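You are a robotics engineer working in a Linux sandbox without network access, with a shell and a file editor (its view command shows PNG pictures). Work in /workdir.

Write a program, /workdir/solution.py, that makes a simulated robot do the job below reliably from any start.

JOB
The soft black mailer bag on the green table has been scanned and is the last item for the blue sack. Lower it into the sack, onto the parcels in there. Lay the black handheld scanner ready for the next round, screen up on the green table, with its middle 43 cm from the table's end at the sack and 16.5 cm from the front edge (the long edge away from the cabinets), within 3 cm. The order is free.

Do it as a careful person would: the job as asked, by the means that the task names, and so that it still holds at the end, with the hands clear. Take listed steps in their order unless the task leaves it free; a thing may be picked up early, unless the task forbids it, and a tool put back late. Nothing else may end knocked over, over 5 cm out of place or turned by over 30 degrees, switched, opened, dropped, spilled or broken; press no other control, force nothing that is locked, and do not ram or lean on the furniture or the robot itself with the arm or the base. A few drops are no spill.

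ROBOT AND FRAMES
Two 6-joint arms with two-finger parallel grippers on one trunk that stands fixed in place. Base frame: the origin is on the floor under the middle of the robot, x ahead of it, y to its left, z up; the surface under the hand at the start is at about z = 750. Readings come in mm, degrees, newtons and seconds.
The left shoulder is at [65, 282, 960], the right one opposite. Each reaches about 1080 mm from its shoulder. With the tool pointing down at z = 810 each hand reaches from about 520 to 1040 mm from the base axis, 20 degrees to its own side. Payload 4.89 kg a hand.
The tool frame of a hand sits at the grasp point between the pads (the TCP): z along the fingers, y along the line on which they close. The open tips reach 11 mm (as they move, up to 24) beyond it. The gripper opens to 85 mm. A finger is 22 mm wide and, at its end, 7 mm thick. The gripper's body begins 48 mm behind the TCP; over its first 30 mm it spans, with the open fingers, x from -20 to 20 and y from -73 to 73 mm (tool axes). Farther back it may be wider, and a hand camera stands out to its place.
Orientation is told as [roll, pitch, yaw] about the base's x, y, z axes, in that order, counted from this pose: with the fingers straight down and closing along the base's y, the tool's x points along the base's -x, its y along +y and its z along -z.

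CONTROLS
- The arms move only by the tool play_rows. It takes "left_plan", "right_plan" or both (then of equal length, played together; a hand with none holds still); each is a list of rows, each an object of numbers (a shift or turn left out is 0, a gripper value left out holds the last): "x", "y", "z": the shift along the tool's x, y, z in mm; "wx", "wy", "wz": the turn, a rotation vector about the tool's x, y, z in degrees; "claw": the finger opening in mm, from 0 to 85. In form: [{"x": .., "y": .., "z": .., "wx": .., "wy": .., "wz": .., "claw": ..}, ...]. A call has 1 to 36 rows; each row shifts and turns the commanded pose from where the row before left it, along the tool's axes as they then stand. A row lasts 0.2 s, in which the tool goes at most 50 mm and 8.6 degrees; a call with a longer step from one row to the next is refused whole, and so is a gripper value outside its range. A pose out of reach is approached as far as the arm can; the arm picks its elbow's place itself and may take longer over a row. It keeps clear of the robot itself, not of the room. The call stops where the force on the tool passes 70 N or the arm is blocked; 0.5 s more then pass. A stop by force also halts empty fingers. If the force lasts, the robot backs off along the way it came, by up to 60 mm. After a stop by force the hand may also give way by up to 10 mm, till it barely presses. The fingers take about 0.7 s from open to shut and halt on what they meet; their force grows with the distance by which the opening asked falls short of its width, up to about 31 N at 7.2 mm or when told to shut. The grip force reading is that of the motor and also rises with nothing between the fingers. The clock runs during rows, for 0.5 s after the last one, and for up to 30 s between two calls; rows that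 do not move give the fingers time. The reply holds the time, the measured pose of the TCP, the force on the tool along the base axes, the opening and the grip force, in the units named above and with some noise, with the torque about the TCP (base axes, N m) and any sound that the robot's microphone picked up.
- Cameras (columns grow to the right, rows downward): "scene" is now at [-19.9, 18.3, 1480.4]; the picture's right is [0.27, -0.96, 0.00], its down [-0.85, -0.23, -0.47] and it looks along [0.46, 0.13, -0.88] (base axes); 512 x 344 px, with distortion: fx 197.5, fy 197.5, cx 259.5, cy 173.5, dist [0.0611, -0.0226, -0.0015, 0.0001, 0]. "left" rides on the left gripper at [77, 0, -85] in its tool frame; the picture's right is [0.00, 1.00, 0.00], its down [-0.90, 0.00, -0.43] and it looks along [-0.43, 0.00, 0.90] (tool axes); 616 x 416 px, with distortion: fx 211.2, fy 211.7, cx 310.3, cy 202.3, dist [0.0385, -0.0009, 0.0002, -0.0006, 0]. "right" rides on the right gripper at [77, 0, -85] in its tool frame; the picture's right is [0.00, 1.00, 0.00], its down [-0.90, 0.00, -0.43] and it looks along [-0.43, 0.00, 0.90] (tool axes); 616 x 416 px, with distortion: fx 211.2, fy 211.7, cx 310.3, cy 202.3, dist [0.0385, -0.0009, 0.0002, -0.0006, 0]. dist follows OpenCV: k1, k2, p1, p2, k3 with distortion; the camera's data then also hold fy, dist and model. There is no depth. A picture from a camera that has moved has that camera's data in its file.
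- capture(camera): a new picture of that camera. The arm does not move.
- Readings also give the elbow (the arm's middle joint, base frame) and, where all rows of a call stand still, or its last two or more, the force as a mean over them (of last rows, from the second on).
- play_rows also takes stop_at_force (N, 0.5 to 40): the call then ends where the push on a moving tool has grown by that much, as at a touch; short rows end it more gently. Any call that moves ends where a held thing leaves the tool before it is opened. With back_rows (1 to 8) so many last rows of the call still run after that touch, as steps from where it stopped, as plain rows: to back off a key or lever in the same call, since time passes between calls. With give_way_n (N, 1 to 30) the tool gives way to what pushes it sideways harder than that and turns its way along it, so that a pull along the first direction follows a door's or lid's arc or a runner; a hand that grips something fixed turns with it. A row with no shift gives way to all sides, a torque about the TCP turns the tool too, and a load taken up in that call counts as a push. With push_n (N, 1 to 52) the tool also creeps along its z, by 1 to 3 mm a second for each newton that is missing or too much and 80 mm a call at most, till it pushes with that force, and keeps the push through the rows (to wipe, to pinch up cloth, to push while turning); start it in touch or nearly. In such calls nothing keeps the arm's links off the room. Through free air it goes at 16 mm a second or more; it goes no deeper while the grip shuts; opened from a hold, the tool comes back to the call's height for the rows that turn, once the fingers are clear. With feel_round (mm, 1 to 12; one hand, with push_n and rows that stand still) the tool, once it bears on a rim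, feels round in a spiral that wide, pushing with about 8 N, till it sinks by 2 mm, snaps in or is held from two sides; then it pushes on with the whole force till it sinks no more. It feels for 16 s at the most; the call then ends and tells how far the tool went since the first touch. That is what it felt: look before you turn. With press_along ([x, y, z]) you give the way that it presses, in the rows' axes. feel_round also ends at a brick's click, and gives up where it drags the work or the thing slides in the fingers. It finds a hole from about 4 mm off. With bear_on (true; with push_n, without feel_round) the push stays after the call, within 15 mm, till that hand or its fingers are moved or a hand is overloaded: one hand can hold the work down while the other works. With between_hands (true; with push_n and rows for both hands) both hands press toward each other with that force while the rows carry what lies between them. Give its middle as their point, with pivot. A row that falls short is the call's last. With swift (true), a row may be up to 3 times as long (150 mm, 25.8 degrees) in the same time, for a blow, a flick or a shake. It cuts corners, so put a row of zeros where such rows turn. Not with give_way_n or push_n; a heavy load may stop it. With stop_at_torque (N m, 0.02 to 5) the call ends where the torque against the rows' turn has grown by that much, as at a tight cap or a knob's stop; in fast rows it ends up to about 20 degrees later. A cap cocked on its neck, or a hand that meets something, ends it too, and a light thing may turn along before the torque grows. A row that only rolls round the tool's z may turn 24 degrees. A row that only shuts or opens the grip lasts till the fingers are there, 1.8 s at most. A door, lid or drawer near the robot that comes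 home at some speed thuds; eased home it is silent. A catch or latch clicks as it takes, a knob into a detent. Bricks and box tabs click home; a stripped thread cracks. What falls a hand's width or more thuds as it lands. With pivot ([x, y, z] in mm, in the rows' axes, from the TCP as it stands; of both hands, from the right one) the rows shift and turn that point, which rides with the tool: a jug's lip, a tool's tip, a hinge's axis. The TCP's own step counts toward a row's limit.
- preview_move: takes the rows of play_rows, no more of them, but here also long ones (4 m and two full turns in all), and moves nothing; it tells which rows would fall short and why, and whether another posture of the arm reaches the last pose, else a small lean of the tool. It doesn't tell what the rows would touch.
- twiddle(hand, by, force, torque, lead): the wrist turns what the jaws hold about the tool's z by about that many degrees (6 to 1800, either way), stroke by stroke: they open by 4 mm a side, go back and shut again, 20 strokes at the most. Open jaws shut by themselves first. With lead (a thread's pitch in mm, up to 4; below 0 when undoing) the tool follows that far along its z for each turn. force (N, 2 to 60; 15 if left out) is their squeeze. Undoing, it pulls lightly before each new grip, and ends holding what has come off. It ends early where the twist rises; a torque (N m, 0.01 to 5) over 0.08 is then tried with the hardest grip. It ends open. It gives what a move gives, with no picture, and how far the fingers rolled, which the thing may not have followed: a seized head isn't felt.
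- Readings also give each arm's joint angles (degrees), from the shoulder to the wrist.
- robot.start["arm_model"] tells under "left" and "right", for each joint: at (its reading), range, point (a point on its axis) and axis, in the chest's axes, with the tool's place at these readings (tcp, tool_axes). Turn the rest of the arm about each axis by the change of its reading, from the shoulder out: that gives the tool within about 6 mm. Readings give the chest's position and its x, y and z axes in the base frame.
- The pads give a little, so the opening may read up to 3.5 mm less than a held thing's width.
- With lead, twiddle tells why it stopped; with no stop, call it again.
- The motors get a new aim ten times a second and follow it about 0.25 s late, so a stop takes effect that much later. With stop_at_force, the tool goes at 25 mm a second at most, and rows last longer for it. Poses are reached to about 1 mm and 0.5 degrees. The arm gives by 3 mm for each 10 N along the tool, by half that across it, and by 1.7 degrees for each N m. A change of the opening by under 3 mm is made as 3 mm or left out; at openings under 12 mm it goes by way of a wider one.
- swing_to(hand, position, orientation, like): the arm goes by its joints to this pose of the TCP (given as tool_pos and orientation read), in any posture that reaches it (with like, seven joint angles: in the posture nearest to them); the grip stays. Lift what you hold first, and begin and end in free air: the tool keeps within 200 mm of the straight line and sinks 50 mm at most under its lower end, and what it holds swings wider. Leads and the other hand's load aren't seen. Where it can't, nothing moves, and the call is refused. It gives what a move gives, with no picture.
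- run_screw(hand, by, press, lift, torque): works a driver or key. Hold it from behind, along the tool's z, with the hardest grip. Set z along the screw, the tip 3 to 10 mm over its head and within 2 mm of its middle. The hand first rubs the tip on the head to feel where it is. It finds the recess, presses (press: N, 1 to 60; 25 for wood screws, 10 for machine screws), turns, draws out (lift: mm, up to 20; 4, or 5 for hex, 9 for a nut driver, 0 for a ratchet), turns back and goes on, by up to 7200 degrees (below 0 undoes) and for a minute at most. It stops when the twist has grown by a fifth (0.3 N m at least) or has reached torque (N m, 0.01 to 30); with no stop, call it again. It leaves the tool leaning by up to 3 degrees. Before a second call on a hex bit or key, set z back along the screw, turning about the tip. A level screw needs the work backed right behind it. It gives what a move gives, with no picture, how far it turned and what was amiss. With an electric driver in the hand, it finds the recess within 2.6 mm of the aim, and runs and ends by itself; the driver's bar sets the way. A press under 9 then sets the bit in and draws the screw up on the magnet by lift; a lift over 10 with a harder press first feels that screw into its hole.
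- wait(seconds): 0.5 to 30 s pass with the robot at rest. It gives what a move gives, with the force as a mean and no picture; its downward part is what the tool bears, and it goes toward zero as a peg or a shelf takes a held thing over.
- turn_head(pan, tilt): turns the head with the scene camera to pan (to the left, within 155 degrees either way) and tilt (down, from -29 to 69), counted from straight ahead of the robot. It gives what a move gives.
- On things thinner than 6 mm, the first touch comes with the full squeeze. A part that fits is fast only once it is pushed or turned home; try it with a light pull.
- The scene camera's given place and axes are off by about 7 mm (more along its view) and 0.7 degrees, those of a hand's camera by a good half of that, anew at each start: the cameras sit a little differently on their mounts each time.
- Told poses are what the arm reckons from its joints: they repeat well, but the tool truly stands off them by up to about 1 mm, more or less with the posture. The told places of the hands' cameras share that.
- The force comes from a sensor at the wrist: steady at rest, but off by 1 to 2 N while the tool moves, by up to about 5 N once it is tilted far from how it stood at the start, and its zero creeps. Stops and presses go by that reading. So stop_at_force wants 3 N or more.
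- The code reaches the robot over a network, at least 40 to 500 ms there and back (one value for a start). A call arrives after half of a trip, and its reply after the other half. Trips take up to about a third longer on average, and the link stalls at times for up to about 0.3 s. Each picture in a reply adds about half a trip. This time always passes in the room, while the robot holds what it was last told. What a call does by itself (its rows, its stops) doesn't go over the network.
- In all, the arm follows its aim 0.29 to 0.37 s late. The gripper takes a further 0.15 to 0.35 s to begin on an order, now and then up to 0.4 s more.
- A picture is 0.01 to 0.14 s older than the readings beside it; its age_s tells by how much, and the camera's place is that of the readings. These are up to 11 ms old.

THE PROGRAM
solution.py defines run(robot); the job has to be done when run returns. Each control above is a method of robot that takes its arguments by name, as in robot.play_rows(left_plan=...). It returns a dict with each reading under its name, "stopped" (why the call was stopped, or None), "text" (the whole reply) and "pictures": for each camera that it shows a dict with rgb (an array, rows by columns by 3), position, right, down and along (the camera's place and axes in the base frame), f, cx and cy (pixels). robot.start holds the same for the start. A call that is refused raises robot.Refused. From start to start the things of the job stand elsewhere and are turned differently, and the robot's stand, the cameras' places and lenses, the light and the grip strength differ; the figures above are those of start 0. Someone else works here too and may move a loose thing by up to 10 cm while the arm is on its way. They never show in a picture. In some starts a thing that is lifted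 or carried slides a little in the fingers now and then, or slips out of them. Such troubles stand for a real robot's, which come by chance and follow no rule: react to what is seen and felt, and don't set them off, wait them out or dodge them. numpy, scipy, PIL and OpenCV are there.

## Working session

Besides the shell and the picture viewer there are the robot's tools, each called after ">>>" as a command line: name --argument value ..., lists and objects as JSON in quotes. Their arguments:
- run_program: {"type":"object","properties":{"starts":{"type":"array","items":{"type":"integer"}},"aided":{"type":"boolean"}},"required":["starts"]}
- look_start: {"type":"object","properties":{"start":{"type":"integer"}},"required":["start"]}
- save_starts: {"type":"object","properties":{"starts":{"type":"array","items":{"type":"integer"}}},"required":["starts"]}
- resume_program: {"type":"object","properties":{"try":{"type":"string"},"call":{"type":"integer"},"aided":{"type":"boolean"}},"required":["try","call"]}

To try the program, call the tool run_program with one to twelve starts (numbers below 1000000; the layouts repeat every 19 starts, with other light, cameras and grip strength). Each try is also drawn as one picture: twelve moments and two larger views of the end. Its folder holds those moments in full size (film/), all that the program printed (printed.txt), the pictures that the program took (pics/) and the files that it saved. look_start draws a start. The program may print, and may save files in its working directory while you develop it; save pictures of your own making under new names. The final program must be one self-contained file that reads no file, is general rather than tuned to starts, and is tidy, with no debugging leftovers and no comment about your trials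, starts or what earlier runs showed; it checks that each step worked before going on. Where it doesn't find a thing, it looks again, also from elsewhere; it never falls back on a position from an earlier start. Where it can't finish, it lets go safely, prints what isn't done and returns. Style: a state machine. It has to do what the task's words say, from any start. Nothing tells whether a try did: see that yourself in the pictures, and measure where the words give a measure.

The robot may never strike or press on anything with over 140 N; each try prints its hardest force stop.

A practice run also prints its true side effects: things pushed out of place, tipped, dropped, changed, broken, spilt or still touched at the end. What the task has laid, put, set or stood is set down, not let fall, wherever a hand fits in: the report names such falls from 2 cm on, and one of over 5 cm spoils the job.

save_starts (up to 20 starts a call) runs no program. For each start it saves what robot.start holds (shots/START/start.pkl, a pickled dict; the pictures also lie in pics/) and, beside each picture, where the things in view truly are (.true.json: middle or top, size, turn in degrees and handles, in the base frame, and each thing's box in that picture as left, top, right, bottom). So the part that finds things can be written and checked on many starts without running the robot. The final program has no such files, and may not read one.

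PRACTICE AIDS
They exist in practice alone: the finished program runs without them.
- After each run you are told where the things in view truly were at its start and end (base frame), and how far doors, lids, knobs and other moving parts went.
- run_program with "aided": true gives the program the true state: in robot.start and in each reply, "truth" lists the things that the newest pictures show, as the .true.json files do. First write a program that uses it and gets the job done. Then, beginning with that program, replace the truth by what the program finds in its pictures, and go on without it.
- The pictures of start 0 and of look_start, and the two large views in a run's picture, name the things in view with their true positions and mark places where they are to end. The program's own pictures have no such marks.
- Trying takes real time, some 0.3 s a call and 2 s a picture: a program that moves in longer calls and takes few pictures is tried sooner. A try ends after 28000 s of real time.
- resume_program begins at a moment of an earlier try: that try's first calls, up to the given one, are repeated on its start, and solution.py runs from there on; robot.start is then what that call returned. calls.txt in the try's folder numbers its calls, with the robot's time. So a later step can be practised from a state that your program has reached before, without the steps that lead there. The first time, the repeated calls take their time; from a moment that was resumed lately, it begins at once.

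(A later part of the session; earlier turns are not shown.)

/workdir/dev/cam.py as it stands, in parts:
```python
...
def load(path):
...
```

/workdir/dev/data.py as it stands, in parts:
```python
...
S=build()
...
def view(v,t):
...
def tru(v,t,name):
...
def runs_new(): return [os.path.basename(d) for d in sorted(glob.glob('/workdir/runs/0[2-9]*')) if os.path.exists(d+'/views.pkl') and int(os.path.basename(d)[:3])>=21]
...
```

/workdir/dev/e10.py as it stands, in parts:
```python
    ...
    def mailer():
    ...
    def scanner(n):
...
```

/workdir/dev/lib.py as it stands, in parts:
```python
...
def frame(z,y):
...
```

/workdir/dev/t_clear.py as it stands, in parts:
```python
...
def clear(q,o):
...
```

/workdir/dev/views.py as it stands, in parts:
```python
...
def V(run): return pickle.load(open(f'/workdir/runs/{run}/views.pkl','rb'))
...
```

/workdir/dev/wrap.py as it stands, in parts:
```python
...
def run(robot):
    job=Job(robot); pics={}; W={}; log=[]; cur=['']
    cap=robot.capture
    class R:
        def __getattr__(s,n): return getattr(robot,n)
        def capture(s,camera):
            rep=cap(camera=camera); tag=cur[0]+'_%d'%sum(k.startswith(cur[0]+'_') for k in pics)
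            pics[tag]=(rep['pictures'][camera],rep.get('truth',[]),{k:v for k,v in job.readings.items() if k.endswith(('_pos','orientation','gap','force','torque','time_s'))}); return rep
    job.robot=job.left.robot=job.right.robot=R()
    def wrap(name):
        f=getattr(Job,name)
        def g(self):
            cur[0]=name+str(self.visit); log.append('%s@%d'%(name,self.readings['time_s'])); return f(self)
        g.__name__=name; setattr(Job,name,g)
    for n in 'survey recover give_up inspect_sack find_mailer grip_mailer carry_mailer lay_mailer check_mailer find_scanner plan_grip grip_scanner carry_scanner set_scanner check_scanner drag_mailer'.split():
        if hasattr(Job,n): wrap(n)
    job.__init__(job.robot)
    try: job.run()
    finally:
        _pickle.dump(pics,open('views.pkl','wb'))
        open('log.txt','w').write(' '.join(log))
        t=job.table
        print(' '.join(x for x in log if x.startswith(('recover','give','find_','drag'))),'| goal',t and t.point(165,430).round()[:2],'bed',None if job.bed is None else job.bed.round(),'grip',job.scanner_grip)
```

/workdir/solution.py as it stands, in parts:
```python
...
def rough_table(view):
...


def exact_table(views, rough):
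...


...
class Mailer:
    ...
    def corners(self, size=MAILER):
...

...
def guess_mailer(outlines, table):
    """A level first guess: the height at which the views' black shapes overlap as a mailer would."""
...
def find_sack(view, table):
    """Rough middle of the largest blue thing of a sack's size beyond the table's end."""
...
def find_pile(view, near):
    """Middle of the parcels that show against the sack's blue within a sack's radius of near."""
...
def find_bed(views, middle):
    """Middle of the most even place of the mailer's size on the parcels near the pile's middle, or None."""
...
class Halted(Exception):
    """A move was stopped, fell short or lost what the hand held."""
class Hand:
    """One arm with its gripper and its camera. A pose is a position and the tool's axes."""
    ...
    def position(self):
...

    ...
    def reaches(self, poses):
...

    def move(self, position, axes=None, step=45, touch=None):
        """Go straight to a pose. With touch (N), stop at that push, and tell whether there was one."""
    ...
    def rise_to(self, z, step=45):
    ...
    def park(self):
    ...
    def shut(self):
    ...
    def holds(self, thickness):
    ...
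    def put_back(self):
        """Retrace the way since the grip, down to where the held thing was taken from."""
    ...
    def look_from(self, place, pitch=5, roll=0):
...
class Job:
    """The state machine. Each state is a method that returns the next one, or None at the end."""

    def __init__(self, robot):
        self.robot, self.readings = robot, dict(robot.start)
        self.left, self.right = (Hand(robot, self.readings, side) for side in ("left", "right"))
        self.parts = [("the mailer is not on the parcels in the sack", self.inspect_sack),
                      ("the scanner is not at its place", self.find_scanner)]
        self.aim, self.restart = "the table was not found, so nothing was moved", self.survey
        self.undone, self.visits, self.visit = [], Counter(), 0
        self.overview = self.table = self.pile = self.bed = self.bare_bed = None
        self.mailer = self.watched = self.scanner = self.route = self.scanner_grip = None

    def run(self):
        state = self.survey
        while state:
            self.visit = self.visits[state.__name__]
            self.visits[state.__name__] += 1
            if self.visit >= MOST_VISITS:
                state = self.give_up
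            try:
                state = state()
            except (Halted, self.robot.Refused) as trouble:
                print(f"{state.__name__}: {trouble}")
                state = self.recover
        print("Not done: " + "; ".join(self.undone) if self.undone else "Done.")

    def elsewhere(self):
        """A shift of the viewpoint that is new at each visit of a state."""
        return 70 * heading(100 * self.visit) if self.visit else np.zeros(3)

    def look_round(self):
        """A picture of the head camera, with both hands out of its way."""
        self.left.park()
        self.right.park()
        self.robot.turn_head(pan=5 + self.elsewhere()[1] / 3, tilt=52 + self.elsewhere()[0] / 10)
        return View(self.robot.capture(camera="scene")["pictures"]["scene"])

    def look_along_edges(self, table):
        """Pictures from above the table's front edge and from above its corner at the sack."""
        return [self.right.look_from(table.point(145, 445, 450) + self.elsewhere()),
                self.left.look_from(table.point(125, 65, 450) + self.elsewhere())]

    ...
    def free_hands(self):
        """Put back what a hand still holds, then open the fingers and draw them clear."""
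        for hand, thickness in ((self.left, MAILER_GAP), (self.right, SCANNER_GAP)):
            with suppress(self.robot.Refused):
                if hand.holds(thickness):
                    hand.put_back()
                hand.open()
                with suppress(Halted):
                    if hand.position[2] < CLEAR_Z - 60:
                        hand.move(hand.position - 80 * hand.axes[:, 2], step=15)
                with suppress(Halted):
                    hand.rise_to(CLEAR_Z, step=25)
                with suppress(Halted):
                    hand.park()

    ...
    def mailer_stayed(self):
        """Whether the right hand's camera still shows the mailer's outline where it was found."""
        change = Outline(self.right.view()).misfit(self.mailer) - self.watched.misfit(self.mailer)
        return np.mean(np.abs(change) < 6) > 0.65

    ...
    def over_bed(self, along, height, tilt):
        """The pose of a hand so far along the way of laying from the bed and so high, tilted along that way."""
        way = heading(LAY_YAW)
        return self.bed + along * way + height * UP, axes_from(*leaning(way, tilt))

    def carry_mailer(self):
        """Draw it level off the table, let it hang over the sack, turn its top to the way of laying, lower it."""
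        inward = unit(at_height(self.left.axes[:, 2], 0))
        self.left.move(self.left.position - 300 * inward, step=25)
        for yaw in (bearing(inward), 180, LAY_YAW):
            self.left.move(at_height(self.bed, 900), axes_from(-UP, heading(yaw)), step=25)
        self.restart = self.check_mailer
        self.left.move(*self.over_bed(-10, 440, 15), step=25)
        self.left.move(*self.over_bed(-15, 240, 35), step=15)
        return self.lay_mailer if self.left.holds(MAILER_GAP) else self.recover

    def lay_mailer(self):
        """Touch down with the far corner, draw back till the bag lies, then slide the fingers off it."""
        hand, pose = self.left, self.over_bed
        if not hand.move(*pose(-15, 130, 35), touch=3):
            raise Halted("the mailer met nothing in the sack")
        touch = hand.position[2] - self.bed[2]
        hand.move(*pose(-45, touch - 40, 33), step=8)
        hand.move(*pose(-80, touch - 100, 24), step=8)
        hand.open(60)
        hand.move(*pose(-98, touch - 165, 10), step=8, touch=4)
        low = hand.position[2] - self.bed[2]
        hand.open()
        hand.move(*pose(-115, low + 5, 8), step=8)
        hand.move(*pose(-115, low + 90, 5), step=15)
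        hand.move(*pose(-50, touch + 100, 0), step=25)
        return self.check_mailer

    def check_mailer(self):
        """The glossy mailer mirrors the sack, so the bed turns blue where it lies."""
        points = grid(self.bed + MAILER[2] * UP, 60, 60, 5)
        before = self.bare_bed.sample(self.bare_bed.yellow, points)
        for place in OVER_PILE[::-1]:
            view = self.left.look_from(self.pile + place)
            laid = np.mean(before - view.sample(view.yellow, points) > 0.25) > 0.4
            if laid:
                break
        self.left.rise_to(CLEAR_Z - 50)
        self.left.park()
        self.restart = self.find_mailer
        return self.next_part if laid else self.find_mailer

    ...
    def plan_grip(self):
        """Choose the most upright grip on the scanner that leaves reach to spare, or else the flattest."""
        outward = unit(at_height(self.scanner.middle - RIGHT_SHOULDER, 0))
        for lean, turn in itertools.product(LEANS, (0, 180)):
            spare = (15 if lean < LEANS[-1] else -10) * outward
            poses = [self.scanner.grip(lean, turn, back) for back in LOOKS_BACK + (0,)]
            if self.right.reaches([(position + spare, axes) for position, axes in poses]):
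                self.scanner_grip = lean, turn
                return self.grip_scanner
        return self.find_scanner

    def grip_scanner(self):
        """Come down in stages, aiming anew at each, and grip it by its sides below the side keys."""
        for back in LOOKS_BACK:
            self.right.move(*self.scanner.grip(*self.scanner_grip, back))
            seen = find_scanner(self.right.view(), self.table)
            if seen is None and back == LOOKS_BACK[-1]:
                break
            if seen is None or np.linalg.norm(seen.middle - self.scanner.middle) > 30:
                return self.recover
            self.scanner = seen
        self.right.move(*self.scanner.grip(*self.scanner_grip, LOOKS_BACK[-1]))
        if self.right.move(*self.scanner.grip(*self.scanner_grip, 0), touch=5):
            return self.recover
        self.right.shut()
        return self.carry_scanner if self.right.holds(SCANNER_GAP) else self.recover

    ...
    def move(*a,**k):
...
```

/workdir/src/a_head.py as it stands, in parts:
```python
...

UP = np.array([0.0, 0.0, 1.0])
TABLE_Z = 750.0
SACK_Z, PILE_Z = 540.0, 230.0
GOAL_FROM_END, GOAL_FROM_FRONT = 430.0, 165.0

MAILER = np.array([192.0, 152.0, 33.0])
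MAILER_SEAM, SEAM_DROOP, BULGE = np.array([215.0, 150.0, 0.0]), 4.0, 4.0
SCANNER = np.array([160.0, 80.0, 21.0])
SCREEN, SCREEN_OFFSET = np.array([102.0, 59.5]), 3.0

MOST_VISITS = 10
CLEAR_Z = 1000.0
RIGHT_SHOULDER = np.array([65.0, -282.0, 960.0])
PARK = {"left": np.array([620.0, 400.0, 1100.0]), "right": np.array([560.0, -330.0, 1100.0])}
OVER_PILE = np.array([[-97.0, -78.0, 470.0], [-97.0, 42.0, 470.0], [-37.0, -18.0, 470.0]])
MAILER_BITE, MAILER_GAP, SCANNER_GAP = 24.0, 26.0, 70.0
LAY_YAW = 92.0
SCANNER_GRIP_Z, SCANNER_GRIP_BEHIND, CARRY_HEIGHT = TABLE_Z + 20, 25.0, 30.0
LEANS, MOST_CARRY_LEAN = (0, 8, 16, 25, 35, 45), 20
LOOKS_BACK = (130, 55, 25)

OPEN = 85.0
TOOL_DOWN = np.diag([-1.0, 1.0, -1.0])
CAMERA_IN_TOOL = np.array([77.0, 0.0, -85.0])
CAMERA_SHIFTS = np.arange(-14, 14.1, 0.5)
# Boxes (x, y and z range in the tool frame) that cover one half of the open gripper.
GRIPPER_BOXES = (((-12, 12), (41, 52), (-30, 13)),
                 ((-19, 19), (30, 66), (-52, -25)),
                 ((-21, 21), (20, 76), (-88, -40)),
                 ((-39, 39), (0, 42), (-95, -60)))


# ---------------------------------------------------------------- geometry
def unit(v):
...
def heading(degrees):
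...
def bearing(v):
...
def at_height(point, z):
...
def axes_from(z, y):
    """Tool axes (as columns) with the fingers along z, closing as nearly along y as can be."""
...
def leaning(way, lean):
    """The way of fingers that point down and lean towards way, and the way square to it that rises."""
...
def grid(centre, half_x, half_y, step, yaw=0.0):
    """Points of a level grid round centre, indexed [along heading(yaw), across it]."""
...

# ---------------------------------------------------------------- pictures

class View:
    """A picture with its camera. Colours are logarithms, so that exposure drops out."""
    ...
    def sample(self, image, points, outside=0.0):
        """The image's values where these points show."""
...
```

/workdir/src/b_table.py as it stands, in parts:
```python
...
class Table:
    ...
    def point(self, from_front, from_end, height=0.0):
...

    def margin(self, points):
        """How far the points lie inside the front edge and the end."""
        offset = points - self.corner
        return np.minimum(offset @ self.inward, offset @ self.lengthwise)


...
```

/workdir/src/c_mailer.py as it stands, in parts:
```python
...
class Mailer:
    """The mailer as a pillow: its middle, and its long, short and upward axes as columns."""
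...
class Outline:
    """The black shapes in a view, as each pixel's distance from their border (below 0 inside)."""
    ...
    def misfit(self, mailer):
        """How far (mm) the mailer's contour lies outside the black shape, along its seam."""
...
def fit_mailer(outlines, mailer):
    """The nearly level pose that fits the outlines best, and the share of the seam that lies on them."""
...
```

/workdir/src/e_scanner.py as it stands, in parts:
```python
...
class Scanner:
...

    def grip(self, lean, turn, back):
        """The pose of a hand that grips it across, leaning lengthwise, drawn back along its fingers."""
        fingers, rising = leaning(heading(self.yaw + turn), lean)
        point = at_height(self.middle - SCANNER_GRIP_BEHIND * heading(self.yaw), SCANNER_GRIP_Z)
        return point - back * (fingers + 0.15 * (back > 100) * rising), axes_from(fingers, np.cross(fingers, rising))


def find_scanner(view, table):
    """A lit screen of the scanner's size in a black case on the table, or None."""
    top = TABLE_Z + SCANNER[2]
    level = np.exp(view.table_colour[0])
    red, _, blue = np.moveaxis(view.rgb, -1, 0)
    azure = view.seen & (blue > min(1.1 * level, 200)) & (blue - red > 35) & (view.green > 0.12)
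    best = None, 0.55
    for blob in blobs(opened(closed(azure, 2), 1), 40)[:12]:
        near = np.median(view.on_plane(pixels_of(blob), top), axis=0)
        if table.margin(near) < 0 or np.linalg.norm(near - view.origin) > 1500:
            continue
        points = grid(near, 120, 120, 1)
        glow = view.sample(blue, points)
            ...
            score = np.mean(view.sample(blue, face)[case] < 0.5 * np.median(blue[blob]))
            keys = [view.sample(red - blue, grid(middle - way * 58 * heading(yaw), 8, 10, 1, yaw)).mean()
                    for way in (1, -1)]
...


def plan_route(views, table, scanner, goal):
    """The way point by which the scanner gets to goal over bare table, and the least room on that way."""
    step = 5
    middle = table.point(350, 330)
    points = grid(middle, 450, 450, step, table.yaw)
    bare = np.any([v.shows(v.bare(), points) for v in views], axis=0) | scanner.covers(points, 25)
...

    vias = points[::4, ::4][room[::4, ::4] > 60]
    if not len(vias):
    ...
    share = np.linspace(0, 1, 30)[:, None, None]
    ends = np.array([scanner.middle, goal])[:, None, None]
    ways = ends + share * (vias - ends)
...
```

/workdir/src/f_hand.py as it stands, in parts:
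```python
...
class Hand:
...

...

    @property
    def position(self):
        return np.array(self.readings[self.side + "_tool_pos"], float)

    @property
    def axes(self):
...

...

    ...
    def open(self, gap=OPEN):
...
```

View /workdir/runs/024_start36/film.png

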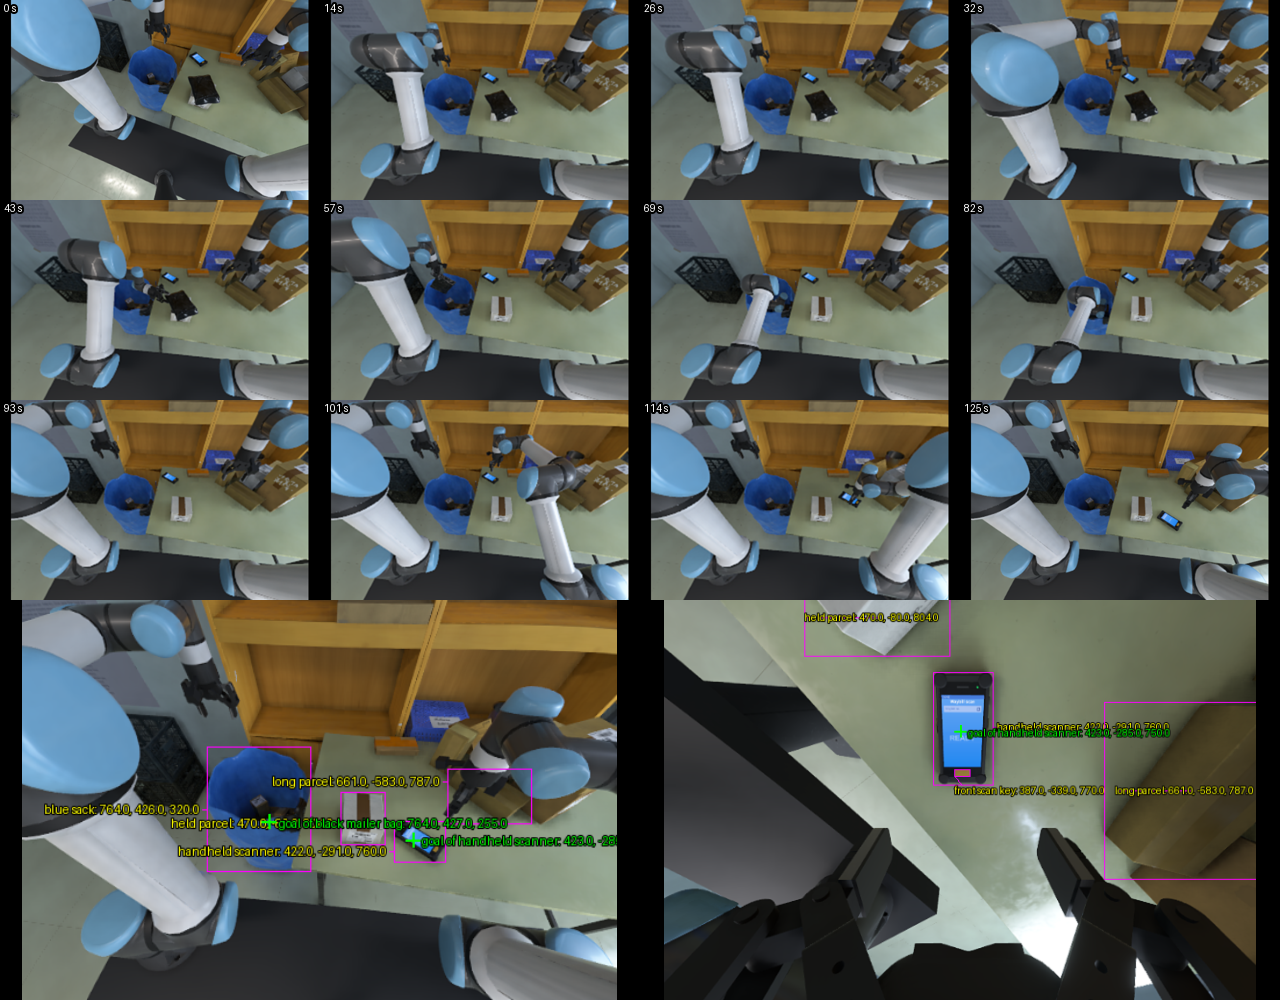

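```bash
cd /workdir && sed -n 30,55p runs/024_start36/calls.txt | cut -c1-220; ls runs/024_start36 runs/024_start36/pics
```

```text
30 43.3 s play_rows
31 45.9 s play_rows
32 47.4 s play_rows
33 50.8 s play_rows
34 54.1 s play_rows
35 56.7 s play_rows
36 59.8 s play_rows
37 62.6 s play_rows
38 66.3 s play_rows
39 68.8 s play_rows
40 70.9 s play_rows
41 73.7 s play_rows
42 75.8 s play_rows
43 78.8 s play_rows
44 80.3 s play_rows
45 81.8 s play_rows
46 83.8 s play_rows
47 85.9 s play_rows
48 87.5 s play_rows
49 87.7 s capture
50 90.1 s play_rows
51 90.3 s preview_move
52 93.1 s play_rows
53 94.3 s play_rows
54 94.4 s capture
55 96.3 s play_rows
runs/024_start36:
calls.txt
film
film.png
log.txt
pics
printed.txt
solution.py
views.pkl

runs/024_start36/pics:
000_left.json
000_left.png
000_right.json
000_right.png
000_scene.json
000_scene.png
006_scene.json
006_scene.png
008_right.json
008_right.png
010_left.json
010_left.png
013_left.json
013_left.png
015_left.json
015_left.png
017_left.json
017_left.png
020_left.json
020_left.png
024_right.json
024_right.png
026_left.json
026_left.png
029_left.json
029_left.png
032_right.json
032_right.png
034_right.json
034_right.png
062_left.json
062_left.png
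068_right.json
068_right.png
070_right.json
070_right.png
074_right.json
074_right.png
076_right.json
076_right.png
078_right.json
078_right.png
091_right.json
091_right.png
```

View /workdir/runs/024_start36/pics/062_left.png

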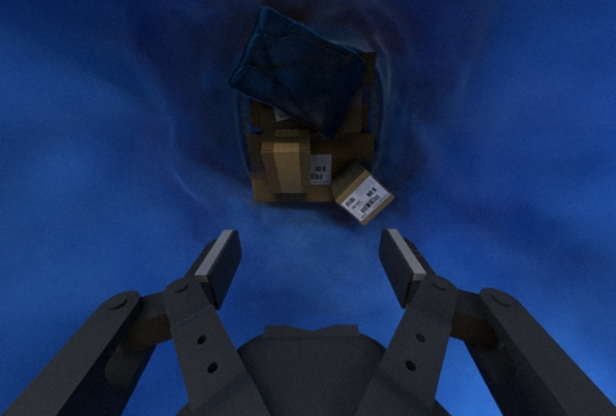

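```bash
cd /workdir && python3 - <<'E'
import sys
sys.path.insert(0,'dev')
from data import *
for run in ['024_start36','024_start33','024_start22']:
    v=V(run); W={}
    for t in v:
        for x in v[t][1]: W[x['name']]=x
    o=np.array(W['green table']['top'])-[677,-499,750]
    print(run,o)
    for n in W:
        if any(k in n for k in ('mailer','sack','oblong','upright','bagged')):
            print('  ',n,{k:(np.round(np.array(x)-o).tolist() if k in('centre','corners') else x) for k,x in W[n].items() if k not in('name','box')})
E
```

```text
024_start36 [-50. -50.   0.]
   black mailer bag {'centre': [707.0, 453.0, 252.0], 'corners': [[813.0, 503.0, 286.0], [683.0, 571.0, 245.0], [600.0, 399.0, 218.0], [729.0, 331.0, 260.0]], 'top_z': 294.0}
   blue sack {'centre': [814.0, 476.0, 320.0], 'corners': [[1036.0, 699.0, 490.0], [641.0, 680.0, 541.0], [610.0, 224.0, 534.0], [919.0, 239.0, 531.0]], 'top_z': 660.0}
   small oblong parcel {'centre': [873.0, 429.0, 256.0], 'size': [135.0, 90.0, 60.0], 'yaw': 0.0, 'tilt': 38, 'foot_top_z': [190.0, 321.0]}
   wide bagged parcel {'centre': [748.0, 475.0, 209.0], 'size': [200.0, 150.0, 75.0], 'yaw': -90.0, 'tilt': 17, 'foot_top_z': [151.0, 267.0]}
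   small upright parcel {'centre': [932.0, 582.0, 253.0], 'size': [85.0, 85.0, 125.0], 'yaw': -42.0, 'tilt': 0, 'foot_top_z': [190.0, 316.0]}
024_start33 [50. 50.  0.]
   black mailer bag {'centre': [728.0, 480.0, 259.0], 'corners': [[836.0, 522.0, 293.0], [711.0, 599.0, 254.0], [617.0, 434.0, 224.0], [742.0, 357.0, 264.0]], 'top_z': 301.0}
   blue sack {'centre': [815.0, 477.0, 320.0], 'corners': [[1036.0, 699.0, 490.0], [641.0, 681.0, 541.0], [611.0, 224.0, 534.0], [899.0, 224.0, 525.0]], 'top_z': 660.0}
   small oblong parcel {'centre': [879.0, 423.0, 254.0], 'size': [135.0, 90.0, 60.0], 'yaw': 0.0, 'tilt': 35, 'foot_top_z': [190.0, 317.0]}
   wide bagged parcel {'centre': [748.0, 475.0, 209.0], 'size': [200.0, 150.0, 75.0], 'yaw': -90.0, 'tilt': 17, 'foot_top_z': [151.0, 267.0]}
   small upright parcel {'centre': [932.0, 582.0, 253.0], 'size': [85.0, 85.0, 125.0], 'yaw': -42.0, 'tilt': 0, 'foot_top_z': [190.0, 316.0]}
024_start22 [-50. -50.   0.]
   black mailer bag {'centre': [704.0, 497.0, 251.0], 'corners': [[811.0, 545.0, 285.0], [682.0, 615.0, 245.0], [596.0, 445.0, 217.0], [725.0, 375.0, 258.0]], 'top_z': 293.0}
   blue sack {'centre': [814.0, 476.0, 320.0], 'corners': [[1036.0, 699.0, 490.0], [641.0, 680.0, 541.0], [610.0, 224.0, 534.0], [898.0, 225.0, 525.0]], 'top_z': 660.0}
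   small oblong parcel {'centre': [871.0, 430.0, 256.0], 'size': [135.0, 90.0, 60.0], 'yaw': 0.0, 'tilt': 38, 'foot_top_z': [190.0, 321.0]}
   wide bagged parcel {'centre': [748.0, 475.0, 209.0], 'size': [200.0, 150.0, 75.0], 'yaw': -90.0, 'tilt': 17, 'foot_top_z': [151.0, 267.0]}
   small upright parcel {'centre': [932.0, 582.0, 253.0], 'size': [85.0, 85.0, 125.0], 'yaw': -42.0, 'tilt': 0, 'foot_top_z': [190.0, 316.0]}
```

```bash
cd /workdir && cat dev/data.py; ls runs | tr '\n' ' '; python3 - <<'E'
import sys,json,glob
import numpy as np
for s in range(19):
    W={}
    for f in glob.glob(f'shots/{s}/pics/*.true.json')+glob.glob(f'shots/{s}/*.true.json'):
        d=json.load(open(f))
        for x in (d if isinstance(d,list) else d.get('things',d.get('truth',[]))): W[x['name']]=x
    if not W: print(s,'none'); continue
    o=np.array(W['green table']['top'])-[677,-499,750]
    m=W['black mailer bag']; c=np.array(m['corners'])
    k=c[c[:,1].argmax()]; inw=np.array(m['centre'])-k
    sc=W.get('handheld scanner',{})
    print(s,o[:2],(np.array(m['centre'])-o).astype(int),'corner',k.astype(int),'inward %.0f'%np.degrees(np.arctan2(inw[1],inw[0])),'| scanner',(np.array(sc.get('centre',[0,0,0]))-o).astype(int),sc.get('yaw'),'| held',(np.array(W['held parcel']['centre'])-o).astype(int) if 'held parcel' in W else None)
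E
```

```text
import sys,pickle,importlib,glob,numpy as np,cv2
sys.path.insert(0,'/workdir/dev')
from views import V,sheet
def build():
    ns={}
    exec(compile(''.join(open(f).read() for f in sorted(glob.glob('/workdir/src/*.py'))),'src','exec'),ns)
    class M: pass
    m=M(); m.__dict__.update(ns); return m
S=build()
R12=[f'012_start{s}' for s in (7,8,9,10,11,13,14,15,16,17,18,19)]
R9=[f'009_start{s}' for s in range(1,7)]
def view(v,t):
    p,tr,L=v[t]; tool=None
    if p['rgb'].shape[1]>600:
        h=min(('left','right'),key=lambda h:np.linalg.norm(np.array(L[h+'_tool_pos'])-p['position']))
        tool=(np.array(L[h+'_tool_pos']),S.axes_of(L[h+'_orientation']))
    return S.View(p,tool)
def tru(v,t,name):
    for x in v[t][1]:
        if name in x['name']: return x
def off(v): return np.array(tru(v,'scene','green table')['top'])-[677,-499,750]
import os
def runs_new(): return [os.path.basename(d) for d in sorted(glob.glob('/workdir/runs/0[2-9]*')) if os.path.exists(d+'/views.pkl') and int(os.path.basename(d)[:3])>=21]
def survey_sets():
    for r in R9+R12+runs_new():
        v=V(r); tg=('scene','front','end') if 'scene' in v else ('survey0_0','survey0_1','survey0_2')
        if tg[0] not in v or not v[tg[0]][1]: continue
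        yield r,np.array(tru(v,tg[0],'green table')['top'])-[677,-499,750],[view(v,t) for t in tg]
002_start0 003_start0 004_start0 005_start0 006_start0 007_start0 008_start0 008_start12 009_start1 009_start2 009_start3 009_start4 009_start5 009_start6 010_start6 011_start6 012_start10 012_start11 012_start13 012_start14 012_start15 012_start16 012_start17 012_start18 012_start19 012_start7 012_start8 012_start9 013_start13 014_start13 015_start13 016_start10 017_start17 018_start0 019_start0 019_start12 020_start12 021_start23 021_start24 021_start26 021_start29 021_start33 021_start35 022_start33 023_start33 024_start21 024_start22 024_start23 024_start31 024_start33 024_start36 025_start36 0 [0. 0.] [519 -21 874] corner [572  91 874] inward -115 | scanner [886   7 760] -37.0 | held [520 -30 804]
1 [  0. -50.] [519 -21 874] corner [572  41 874] inward -115 | scanner [ 845 -221  760] -37.0 | held [520 -30 804]
2 [-50.   0.] [519 -21 874] corner [522  91 874] inward -115 | scanner [ 749 -185  760] -37.0 | held [520 -30 804]
3 [-50. -50.] [519 -21 874] corner [522  41 874] inward -115 | scanner [866  88 760] -37.0 | held [520 -30 804]
4 [ 0. 50.] [519 -21 874] corner [572 141 874] inward -115 | scanner [987  51 760] -37.0 | held [520 -30 804]
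5 [  0. -50.] [519 -21 874] corner [572  41 874] inward -115 | scanner [896 101 760] -37.0 | held [520 -30 804]
6 [0. 0.] [519 -21 874] corner [572  91 874] inward -115 | scanner [ 767 -150  760] -37.0 | held [520 -30 804]
7 [-50.  50.] [519 -21 874] corner [522 141 874] inward -115 | scanner [764  77 760] -37.0 | held [520 -30 804]
8 [ 0. 50.] [519 -21 874] corner [572 141 874] inward -115 | scanner [ 752 -106  760] -37.0 | held [520 -30 804]
9 [  0. -50.] [519 -21 874] corner [572  41 874] inward -115 | scanner [814 -45 760] -37.0 | held [520 -30 804]
10 [ 50. -50.] [519 -21 874] corner [622  41 874] inward -115 | scanner [ 834 -146  760] -37.0 | held [520 -30 804]
11 [ 0. 50.] [519 -21 874] corner [572 141 874] inward -115 | scanner [728  43 760] -37.0 | held [520 -30 804]
12 [ 50. -50.] [519 -21 874] corner [622  41 874] inward -115 | scanner [978  40 760] -37.0 | held [520 -30 804]
13 [  0. -50.] [519 -21 874] corner [572  41 874] inward -115 | scanner [840 -32 760] -37.0 | held [520 -30 804]
14 [50. 50.] [519 -21 874] corner [622 141 874] inward -115 | scanner [ 783 -182  760] -37.0 | held [520 -30 804]
15 [ 0. 50.] [519 -21 874] corner [572 141 874] inward -115 | scanner [ 836 -184  760] -37.0 | held [520 -30 804]
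16 [ 0. 50.] [519 -21 874] corner [572 141 874] inward -115 | scanner [802  97 760] -37.0 | held [520 -30 804]
17 [-50. -50.] [519 -21 874] corner [522  41 874] inward -115 | scanner [910  63 760] -37.0 | held [520 -30 804]
18 [-50. -50.] [519 -21 874] corner [522  41 874] inward -115 | scanner [781  80 760] -37.0 | held [520 -30 804]
```

```bash
cd /workdir && cat > dev/t_stayed.py <<'E'
import sys
sys.path.insert(0,'/workdir/dev')
from data import *
for r in runs_new():
    v=V(r)
    if 'grip_mailer0_0' not in v: continue
    k=max(int(t[len('find_mailer'):].split('_')[0]) for t in v if t.startswith('find_mailer') and t.endswith('_2'))
    tg=[f'find_mailer{k}_{i}' for i in range(3)]
    m=tru(v,tg[0],'mailer'); c=np.array(m['corners']); 
    a,b=c[0]-c[1],c[1]-c[2]
    if np.linalg.norm(a)<np.linalg.norm(b): a,b=b,a
    yaw=S.bearing(a)
    outs=[S.Outline(view(v,t)) for t in tg]
    M,share=S.fit_mailer(outs,S.Mailer(np.array(m['centre'],float),np.column_stack([S.heading(yaw),S.heading(yaw+90),S.UP])))
    res=[]
    for t in ('grip_mailer0_0','grip_mailer0_1'):
        O=S.Outline(view(v,t)); base=outs[0].misfit(M)
        res.append('%.2f'%np.mean(np.abs(O.misfit(M)-base)<6))
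    o0=O.view.origin.copy()
    for d in (8,12,20,40):
        w=[]
        for ang in range(0,360,15):
            O.view.origin=o0+d*S.heading(ang); w.append(np.mean(np.abs(O.misfit(M)-base)<6))
        res.append('d%d %.2f-%.2f'%(d,min(w),max(w)))
    print(r,'share %.2f'%share,*res)
E
python3 dev/t_stayed.py
```

```text
021_start23 share 0.97 1.00 1.00 d8 0.32-0.62 d12 0.04-0.50 d20 0.00-0.50 d40 0.02-0.41
021_start24 share 0.97 1.00 1.00 d8 0.29-0.61 d12 0.04-0.50 d20 0.00-0.50 d40 0.02-0.38
021_start26 share 0.90 1.00 1.00 d8 0.46-0.62 d12 0.07-0.54 d20 0.02-0.48 d40 0.02-0.39
021_start29 share 0.95 1.00 1.00 d8 0.27-0.59 d12 0.04-0.50 d20 0.00-0.50 d40 0.02-0.38
021_start33 share 0.95 1.00 1.00 d8 0.25-0.64 d12 0.02-0.52 d20 0.00-0.50 d40 0.02-0.41
021_start35 share 0.95 1.00 1.00 d8 0.21-0.62 d12 0.04-0.52 d20 0.00-0.52 d40 0.02-0.41
024_start21 share 0.95 1.00 1.00 d8 0.39-0.71 d12 0.04-0.50 d20 0.00-0.48 d40 0.02-0.39
024_start22 share 0.95 1.00 1.00 d8 0.32-0.59 d12 0.05-0.50 d20 0.00-0.48 d40 0.02-0.38
024_start23 share 0.97 1.00 1.00 d8 0.32-0.62 d12 0.04-0.50 d20 0.00-0.50 d40 0.02-0.43
024_start31 share 0.93 1.00 1.00 d8 0.23-0.62 d12 0.05-0.50 d20 0.00-0.50 d40 0.02-0.39
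024_start33 share 0.95 1.00 1.00 d8 0.34-0.57 d12 0.02-0.52 d20 0.00-0.52 d40 0.02-0.39
024_start36 share 0.95 1.00 0.98 d8 0.27-0.66 d12 0.05-0.54 d20 0.00-0.50 d40 0.00-0.38
```

```bash
cd /workdir && cp -r src dev/src_v024 && python3 - <<'E'
import re
def sub(f,a,b,n=1):
    s=open(f).read(); assert s.count(a)>=1,(f,a); 
    if n==1: assert s.count(a)==1,(f,a,s.count(a))
    open(f,'w').write(s.replace(a,b))
f='src/a_head.py'
s=open(f).read()
i=s.index('UP = np.array'); j=s.index('# Boxes (x, y and z range')
s=s[:i]+'''UP = np.array([0.0, 0.0, 1.0])

# The work place. The heights of the sack's rim and of the parcels in it are rough: they only aim the cameras.
TABLE_Z, SACK_Z, PILE_Z = 750.0, 540.0, 230.0
GOAL_FROM_END, GOAL_FROM_FRONT, GOAL_TOLERANCE = 430.0, 165.0, 10.0

# The things: length, width and thickness. The mailer's seam droops, and its faces bulge beyond it.
MAILER = np.array([192.0, 152.0, 33.0])
MAILER_SEAM, SEAM_DROOP, BULGE = np.array([215.0, 150.0, 0.0]), 4.0, 4.0
SCANNER = np.array([160.0, 80.0, 21.0])
SCREEN, SCREEN_OFFSET, KEY_OFFSET = np.array([102.0, 59.5]), 3.0, 58.0

# Handling the mailer: how deep and thick the pinch is, and the height that a level hand needs.
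MAILER_BITE, MAILER_GAP, PINCH_ROOM = 24.0, 26.0, 90.0
LAY_YAW = 92.0
OVER_PILE = np.array([[-97.0, -78.0, 470.0], [-97.0, 42.0, 470.0], [-37.0, -18.0, 470.0]])

# Handling the scanner. Each stage of the approach lies so far behind the grip, and so far above its line.
SCANNER_GAP, SCANNER_GRIP_Z, SCANNER_GRIP_BEHIND = 70.0, TABLE_Z + 20, 25.0
APPROACH = ((130, 20), (55, 0), (25, 0))
LEANS, MOST_CARRY_LEAN = (0, 8, 16, 25, 35, 45), 20
CARRY_HEIGHT, CARRY_ROOM = 30.0, 60.0

# The robot.
MOST_VISITS = 10
OPEN, CLEAR_Z = 85.0, 1000.0
RIGHT_SHOULDER = np.array([65.0, -282.0, 960.0])
PARK = {"left": np.array([620.0, 400.0, 1100.0]), "right": np.array([560.0, -330.0, 1100.0])}
TOOL_DOWN = np.diag([-1.0, 1.0, -1.0])
CAMERA_IN_TOOL = np.array([77.0, 0.0, -85.0])
CAMERA_SHIFTS = np.arange(-14, 14.1, 0.5)
'''+s[j:]
open(f,'w').write(s)

f='src/b_table.py'
sub(f,'''    def margin(self, points):''','''    @property
    def goal(self):
        return self.point(GOAL_FROM_FRONT, GOAL_FROM_END)

    def margin(self, points):''')
f='src/e_scanner.py'
sub(f,'def grip(self, lean, turn, back):','def grip(self, lean, turn, back=0, above=0):')
sub(f,'return point - back * (fingers + 0.15 * (back > 100) * rising), axes_from','return point - back * fingers - above * rising, axes_from')
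sub(f,'way * 58 * heading(yaw)','way * KEY_OFFSET * heading(yaw)')
E
grep -n "rising" src/*.py
```

```text
src/e_scanner.py:15:        fingers, rising = leaning(heading(self.yaw + turn), lean)
src/e_scanner.py:17:        return point - back * fingers - above * rising, axes_from(fingers, np.cross(fingers, rising))
```

```bash
cd /workdir && python3 - <<'E'
def sub(f,a,b):
    s=open(f).read(); assert s.count(a)==1,(f,a,s.count(a))
    open(f,'w').write(s.replace(a,b))
f='src/a_head.py'
sub(f,"# Handling the scanner. Each stage of the approach lies so far behind the grip, and so far above its line.","# Handling the scanner. The stages of the approach are told from the grip, in the tool frame.")
sub(f,"APPROACH = ((130, 20), (55, 0), (25, 0))","APPROACH = ((-20, 0, -130), (0, 0, -55), (0, 0, -25))")
f='src/e_scanner.py'
s=open(f).read()
i=s.index('    def grip(self'); j=s.index('def find_scanner')
s=s[:i]+'''    def grip(self, lean, turn, stage=(0, 0, 0)):
        """The pose of a hand that grips it across and leans lengthwise, or of a stage on the way there."""
        fingers, rising = leaning(heading(self.yaw + turn), lean)
        axes = axes_from(fingers, np.cross(fingers, rising))
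        point = at_height(self.middle - SCANNER_GRIP_BEHIND * heading(self.yaw), SCANNER_GRIP_Z)
        return point + axes @ stage, axes


'''+s[j:]
open(f,'w').write(s)
sub(f,'''def plan_route(views, table, scanner, goal):
    """The way point by which the scanner gets to goal over bare table, and the least room on that way."""
    step = 5
    middle = table.point(350, 330)
    points = grid(middle, 450, 450, step, table.yaw)''','''def plan_route(views, table, scanner):
    """The way point by which the scanner gets to its goal over bare table, and the least room on that way."""
    step = 5
    points = grid(table.point(350, 330), 450, 450, step, table.yaw)''')
sub(f,'room[::4, ::4] > 60]','room[::4, ::4] > CARRY_ROOM]')
sub(f,'np.array([scanner.middle, goal])','np.array([scanner.middle, table.goal])')
E
cat > src/g_job.py <<'E'
# ---------------------------------------------------------------- the job

class Job:
    """The state machine. Each state is a method that returns the next one, or None at the end.

    The left hand takes the mailer and the right hand the scanner. After any trouble the hands are freed and
    the part in hand starts again from a new look; it is given up when a state has been visited too often.
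    """

    def __init__(self, robot):
        self.robot, self.readings = robot, dict(robot.start)
        self.left, self.right = (Hand(robot, self.readings, side) for side in ("left", "right"))
        self.parts = [("the mailer is not on the parcels in the sack", self.inspect_sack),
                      ("the scanner is not at its place", self.locate_scanner)]
        self.lack, self.restart = "the table was not found, so neither thing was moved", self.survey
        self.undone, self.visits, self.visit = [], Counter(), 0
        self.overview = self.table = self.pile = self.bed = self.bare_bed = None
        self.mailer = self.watched = self.scanner = self.via = self.scanner_grip = None

    def run(self):
        state = self.survey
        while state:
            self.visit = self.visits[state.__name__]
            self.visits[state.__name__] += 1
            if self.visit >= MOST_VISITS:
                state = self.give_up
            try:
                state = state()
            except (Halted, self.robot.Refused) as trouble:
                print(f"{state.__name__}: {trouble}")
                state = self.recover
        print("Not done: " + "; ".join(self.undone) if self.undone else "Done.")

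    # -- the course of the job

    def survey(self):
        self.overview = self.look_round()
        rough, clarity = rough_table(self.overview)
        if clarity < 0.4:
            return self.survey
        table, clarity = exact_table(self.look_along_edges(rough), rough)
        if clarity < 0.35:
            return self.survey
        self.table = table
        return self.next_part

    def next_part(self):
        if not (self.parts and self.table):
            return None
        self.lack, self.restart = self.parts.pop(0)
        self.visits.clear()
        return self.restart

    def recover(self):
        self.free_hands()
        return self.restart

    def give_up(self):
        self.undone.append(self.lack)
        self.free_hands()
        return self.next_part

    # -- the mailer

    def inspect_sack(self):
        """Find the sack, the parcels in it, and the place on them where the mailer is to lie."""
        sack = find_sack(self.look_round() if self.visit else self.overview, self.table)
        if sack is None:
            return self.inspect_sack
        self.pile = find_pile(self.left.look_from(at_height(sack, CLEAR_Z) + self.elsewhere() / 2), sack)
        if self.pile is None:
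            return self.inspect_sack
        views = [self.left.look_from(self.pile + place + self.elsewhere() / 5) for place in OVER_PILE]
        self.left.rise_to(CLEAR_Z - 50)
        self.bed, self.bare_bed = find_bed(views, self.pile), views[-1]
        if self.bed is None:
            return self.inspect_sack
        self.restart = self.locate_mailer
        return self.locate_mailer

    def locate_mailer(self):
        outlines = [Outline(view) for view in self.look_along_edges(self.table)]
        guess = guess_mailer(outlines, self.table)
        if guess is None:
            return self.locate_mailer
        beside = self.left.look_from(at_height(guess.middle, TABLE_Z) + [60, 170, 380], pitch=10, roll=-10)
        self.mailer, share = fit_mailer(outlines + [Outline(beside)], guess)
        self.watched = outlines[0]
        return self.grip_mailer if share > 0.6 else self.locate_mailer

    def grip_mailer(self):
        """Pinch the overhanging corner nearest to the sack, from the side, and lift it."""
        corner = min(self.mailer.corners(), key=lambda c: c @ self.table.lengthwise)
        if corner[2] < TABLE_Z + PINCH_ROOM:
            return self.locate_mailer
        inward = unit(at_height(self.mailer.middle - corner, 0))
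        level = axes_from(inward, UP)
        for pose in ((corner - 150 * inward + 130 * UP, axes_from(*leaning(inward, 45))),
                     (corner - 50 * inward, level)):
            self.left.move(*pose)
            if not self.mailer_stayed():
                return self.recover
        self.left.move(corner + MAILER_BITE * inward, level, touch=5)
        self.left.shut()
        if self.left.holds(MAILER_GAP):
            self.left.move(self.left.position + 55 * UP, level, step=15)
        return self.carry_mailer if self.left.holds(MAILER_GAP) else self.recover

    def carry_mailer(self):
        """Draw it level off the table, let it hang over the sack, turn its top to the way of laying, lower it."""
        inward = unit(at_height(self.left.axes[:, 2], 0))
        self.left.move(self.left.position - 300 * inward, step=25)
        for yaw in (bearing(inward), 180, LAY_YAW):
            self.left.move(at_height(self.bed, TABLE_Z + 150), axes_from(-UP, heading(yaw)), step=25)
        self.restart = self.check_mailer
        self.left.move(*self.over_bed(-10, 440, 15), step=25)
        self.left.move(*self.over_bed(-15, 240, 35), step=15)
        return self.lay_mailer if self.left.holds(MAILER_GAP) else self.recover

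    def lay_mailer(self):
        """Touch down with the far corner, draw back till the bag lies, then slide the fingers off it."""
        hand, pose = self.left, self.over_bed
        if not hand.move(*pose(-15, 130, 35), touch=3):
            raise Halted("the mailer met nothing in the sack")
        touch = hand.position[2] - self.bed[2]
        hand.move(*pose(-45, touch - 40, 33), step=8)
        hand.move(*pose(-80, touch - 100, 24), step=8)
        hand.open(60)
        hand.move(*pose(-98, touch - 165, 10), step=8, touch=4)
        low = hand.position[2] - self.bed[2]
        hand.open()
        hand.move(*pose(-115, low + 5, 8), step=8)
        hand.move(*pose(-115, low + 90, 5), step=15)
        hand.move(*pose(-50, touch + 100, 0), step=25)
        return self.check_mailer

    def check_mailer(self):
        """The glossy mailer mirrors the sack, so the bed turns blue where it lies."""
        points = grid(self.bed + MAILER[2] * UP, 60, 60, 5)
        before = self.bare_bed.sample(self.bare_bed.yellow, points)
        views = (self.left.look_from(self.pile + place) for place in OVER_PILE[::-1])
        laid = any(np.mean(before - view.sample(view.yellow, points) > 0.25) > 0.4 for view in views)
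        self.left.rise_to(CLEAR_Z - 50)
        self.left.park()
        self.restart = self.locate_mailer
        return self.next_part if laid else self.locate_mailer

    # -- the scanner

    def locate_scanner(self):
        views = [self.right.look_from(self.table.point(200, 400, 450) + self.elsewhere()),
                 self.right.look_from(self.table.point(325, 280, 450) + self.elsewhere(), pitch=-15)]
        self.scanner = find_scanner(views[1], self.table) or find_scanner(views[0], self.table)
        if self.scanner is None:
            return self.locate_scanner
        self.via, room = plan_route(views, self.table, self.scanner)
        return self.choose_grip if room > CARRY_ROOM else self.locate_scanner

    def choose_grip(self):
        """Choose the most upright grip on the scanner that leaves reach to spare, or else the flattest."""
        outward = unit(at_height(self.scanner.middle - RIGHT_SHOULDER, 0))
        for lean, turn in itertools.product(LEANS, (0, 180)):
            spare = (15 if lean < LEANS[-1] else -10) * outward
            poses = [self.scanner.grip(lean, turn, stage) for stage in APPROACH] + [self.scanner.grip(lean, turn)]
            if self.right.reaches([(position + spare, axes) for position, axes in poses]):
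                self.scanner_grip = lean, turn
                return self.grip_scanner
        return self.locate_scanner

    def grip_scanner(self):
        """Come down in stages, aiming anew at each, and grip it by its sides below the side keys."""
        for stage in APPROACH:
            self.right.move(*self.scanner.grip(*self.scanner_grip, stage))
            seen = find_scanner(self.right.view(), self.table)
            if seen is None and stage == APPROACH[-1]:
                break
            if seen is None or np.linalg.norm(seen.middle - self.scanner.middle) > 30:
                return self.recover
            self.scanner = seen
        self.right.move(*self.scanner.grip(*self.scanner_grip, APPROACH[-1]))
        if self.right.move(*self.scanner.grip(*self.scanner_grip), touch=5):
            return self.recover
        self.right.shut()
        return self.carry_scanner if self.right.holds(SCANNER_GAP) else self.recover

    def carry_scanner(self):
        """Carry it low over bare table. From a steep lean it goes part of the way, to be gripped anew there."""
        start, axes = self.scanner.middle, self.right.axes
        offset = self.right.position - start + CARRY_HEIGHT * UP
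        steep = self.scanner_grip[0] > MOST_CARRY_LEAN
        for place in (start, start + 0.8 * (self.via - start)) if steep else (start, self.via, self.table.goal):
            self.right.move(place + offset, axes, step=20)
        return self.set_scanner if self.right.holds(SCANNER_GAP) else self.recover

    def set_scanner(self):
        self.right.move(at_height(self.right.position, SCANNER_GRIP_Z - 8), touch=8)
        self.right.open()
        self.right.move(self.right.position + 150 * UP, step=20)
        return self.check_scanner

    def check_scanner(self):
        self.scanner = find_scanner(self.right.view(), self.table)
        self.right.rise_to(CLEAR_Z)
        if self.scanner is None or np.linalg.norm(self.scanner.middle - self.table.goal) > GOAL_TOLERANCE:
            return self.locate_scanner
        return self.next_part

    # -- what the states share

    def elsewhere(self):
        """A shift of the viewpoint that is new at each visit of a state."""
        return 70 * heading(100 * self.visit) if self.visit else np.zeros(3)

    def look_round(self):
        """A picture of the head camera, with both hands out of its way."""
        self.left.park()
        self.right.park()
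        self.robot.turn_head(pan=5 + self.elsewhere()[1] / 3, tilt=52 + self.elsewhere()[0] / 10)
        return View(self.robot.capture(camera="scene")["pictures"]["scene"])

    def look_along_edges(self, table):
        """Pictures from above the table's front edge and from above its corner at the sack."""
        return [self.right.look_from(table.point(145, 445, 450) + self.elsewhere()),
                self.left.look_from(table.point(125, 65, 450) + self.elsewhere())]

    def mailer_stayed(self):
        """Whether the right hand's camera still shows the mailer's outline where it was found."""
        change = Outline(self.right.view()).misfit(self.mailer) - self.watched.misfit(self.mailer)
        return np.mean(np.abs(change) < 6) > 0.75

    def over_bed(self, along, height, tilt):
        """The pose of a hand so far along the way of laying from the bed and so high, tilted along that way."""
        way = heading(LAY_YAW)
        return self.bed + along * way + height * UP, axes_from(*leaning(way, tilt))

    def free_hands(self):
        """Put back what a hand still holds, then open the fingers and draw them clear."""
        for hand, thickness in ((self.left, MAILER_GAP), (self.right, SCANNER_GAP)):
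            with suppress(self.robot.Refused):
                if hand.holds(thickness):
                    hand.put_back()
                hand.open()
                with suppress(Halted):
                    if hand.position[2] < CLEAR_Z - 60:
                        hand.move(hand.position - 80 * hand.axes[:, 2], step=15)
                with suppress(Halted):
                    hand.rise_to(CLEAR_Z, step=25)
                with suppress(Halted):
                    hand.park()


def run(robot):
    Job(robot).run()
E
sed -i "s/find_mailer grip_mailer/locate_mailer grip_mailer/; s/find_scanner plan_grip/locate_scanner choose_grip/; s/'find_','drag'/'locate_'/; s/t.point(165,430)/t.goal/" dev/wrap.py
cat src/*.py > solution.py; python3 -c "import ast;ast.parse(open('solution.py').read())"; awk 'length>118' solution.py; python3 -m pyflakes solution.py 2>&1 | head; cat src/*.py dev/wrap.py > solution.py
```

```text
python3.13: No module named pyflakes
```

```bash
cd /workdir && cat src/*.py > solution.py && python3 -c "import solution" && wc -l solution.py
```

```text
873 solution.py
```

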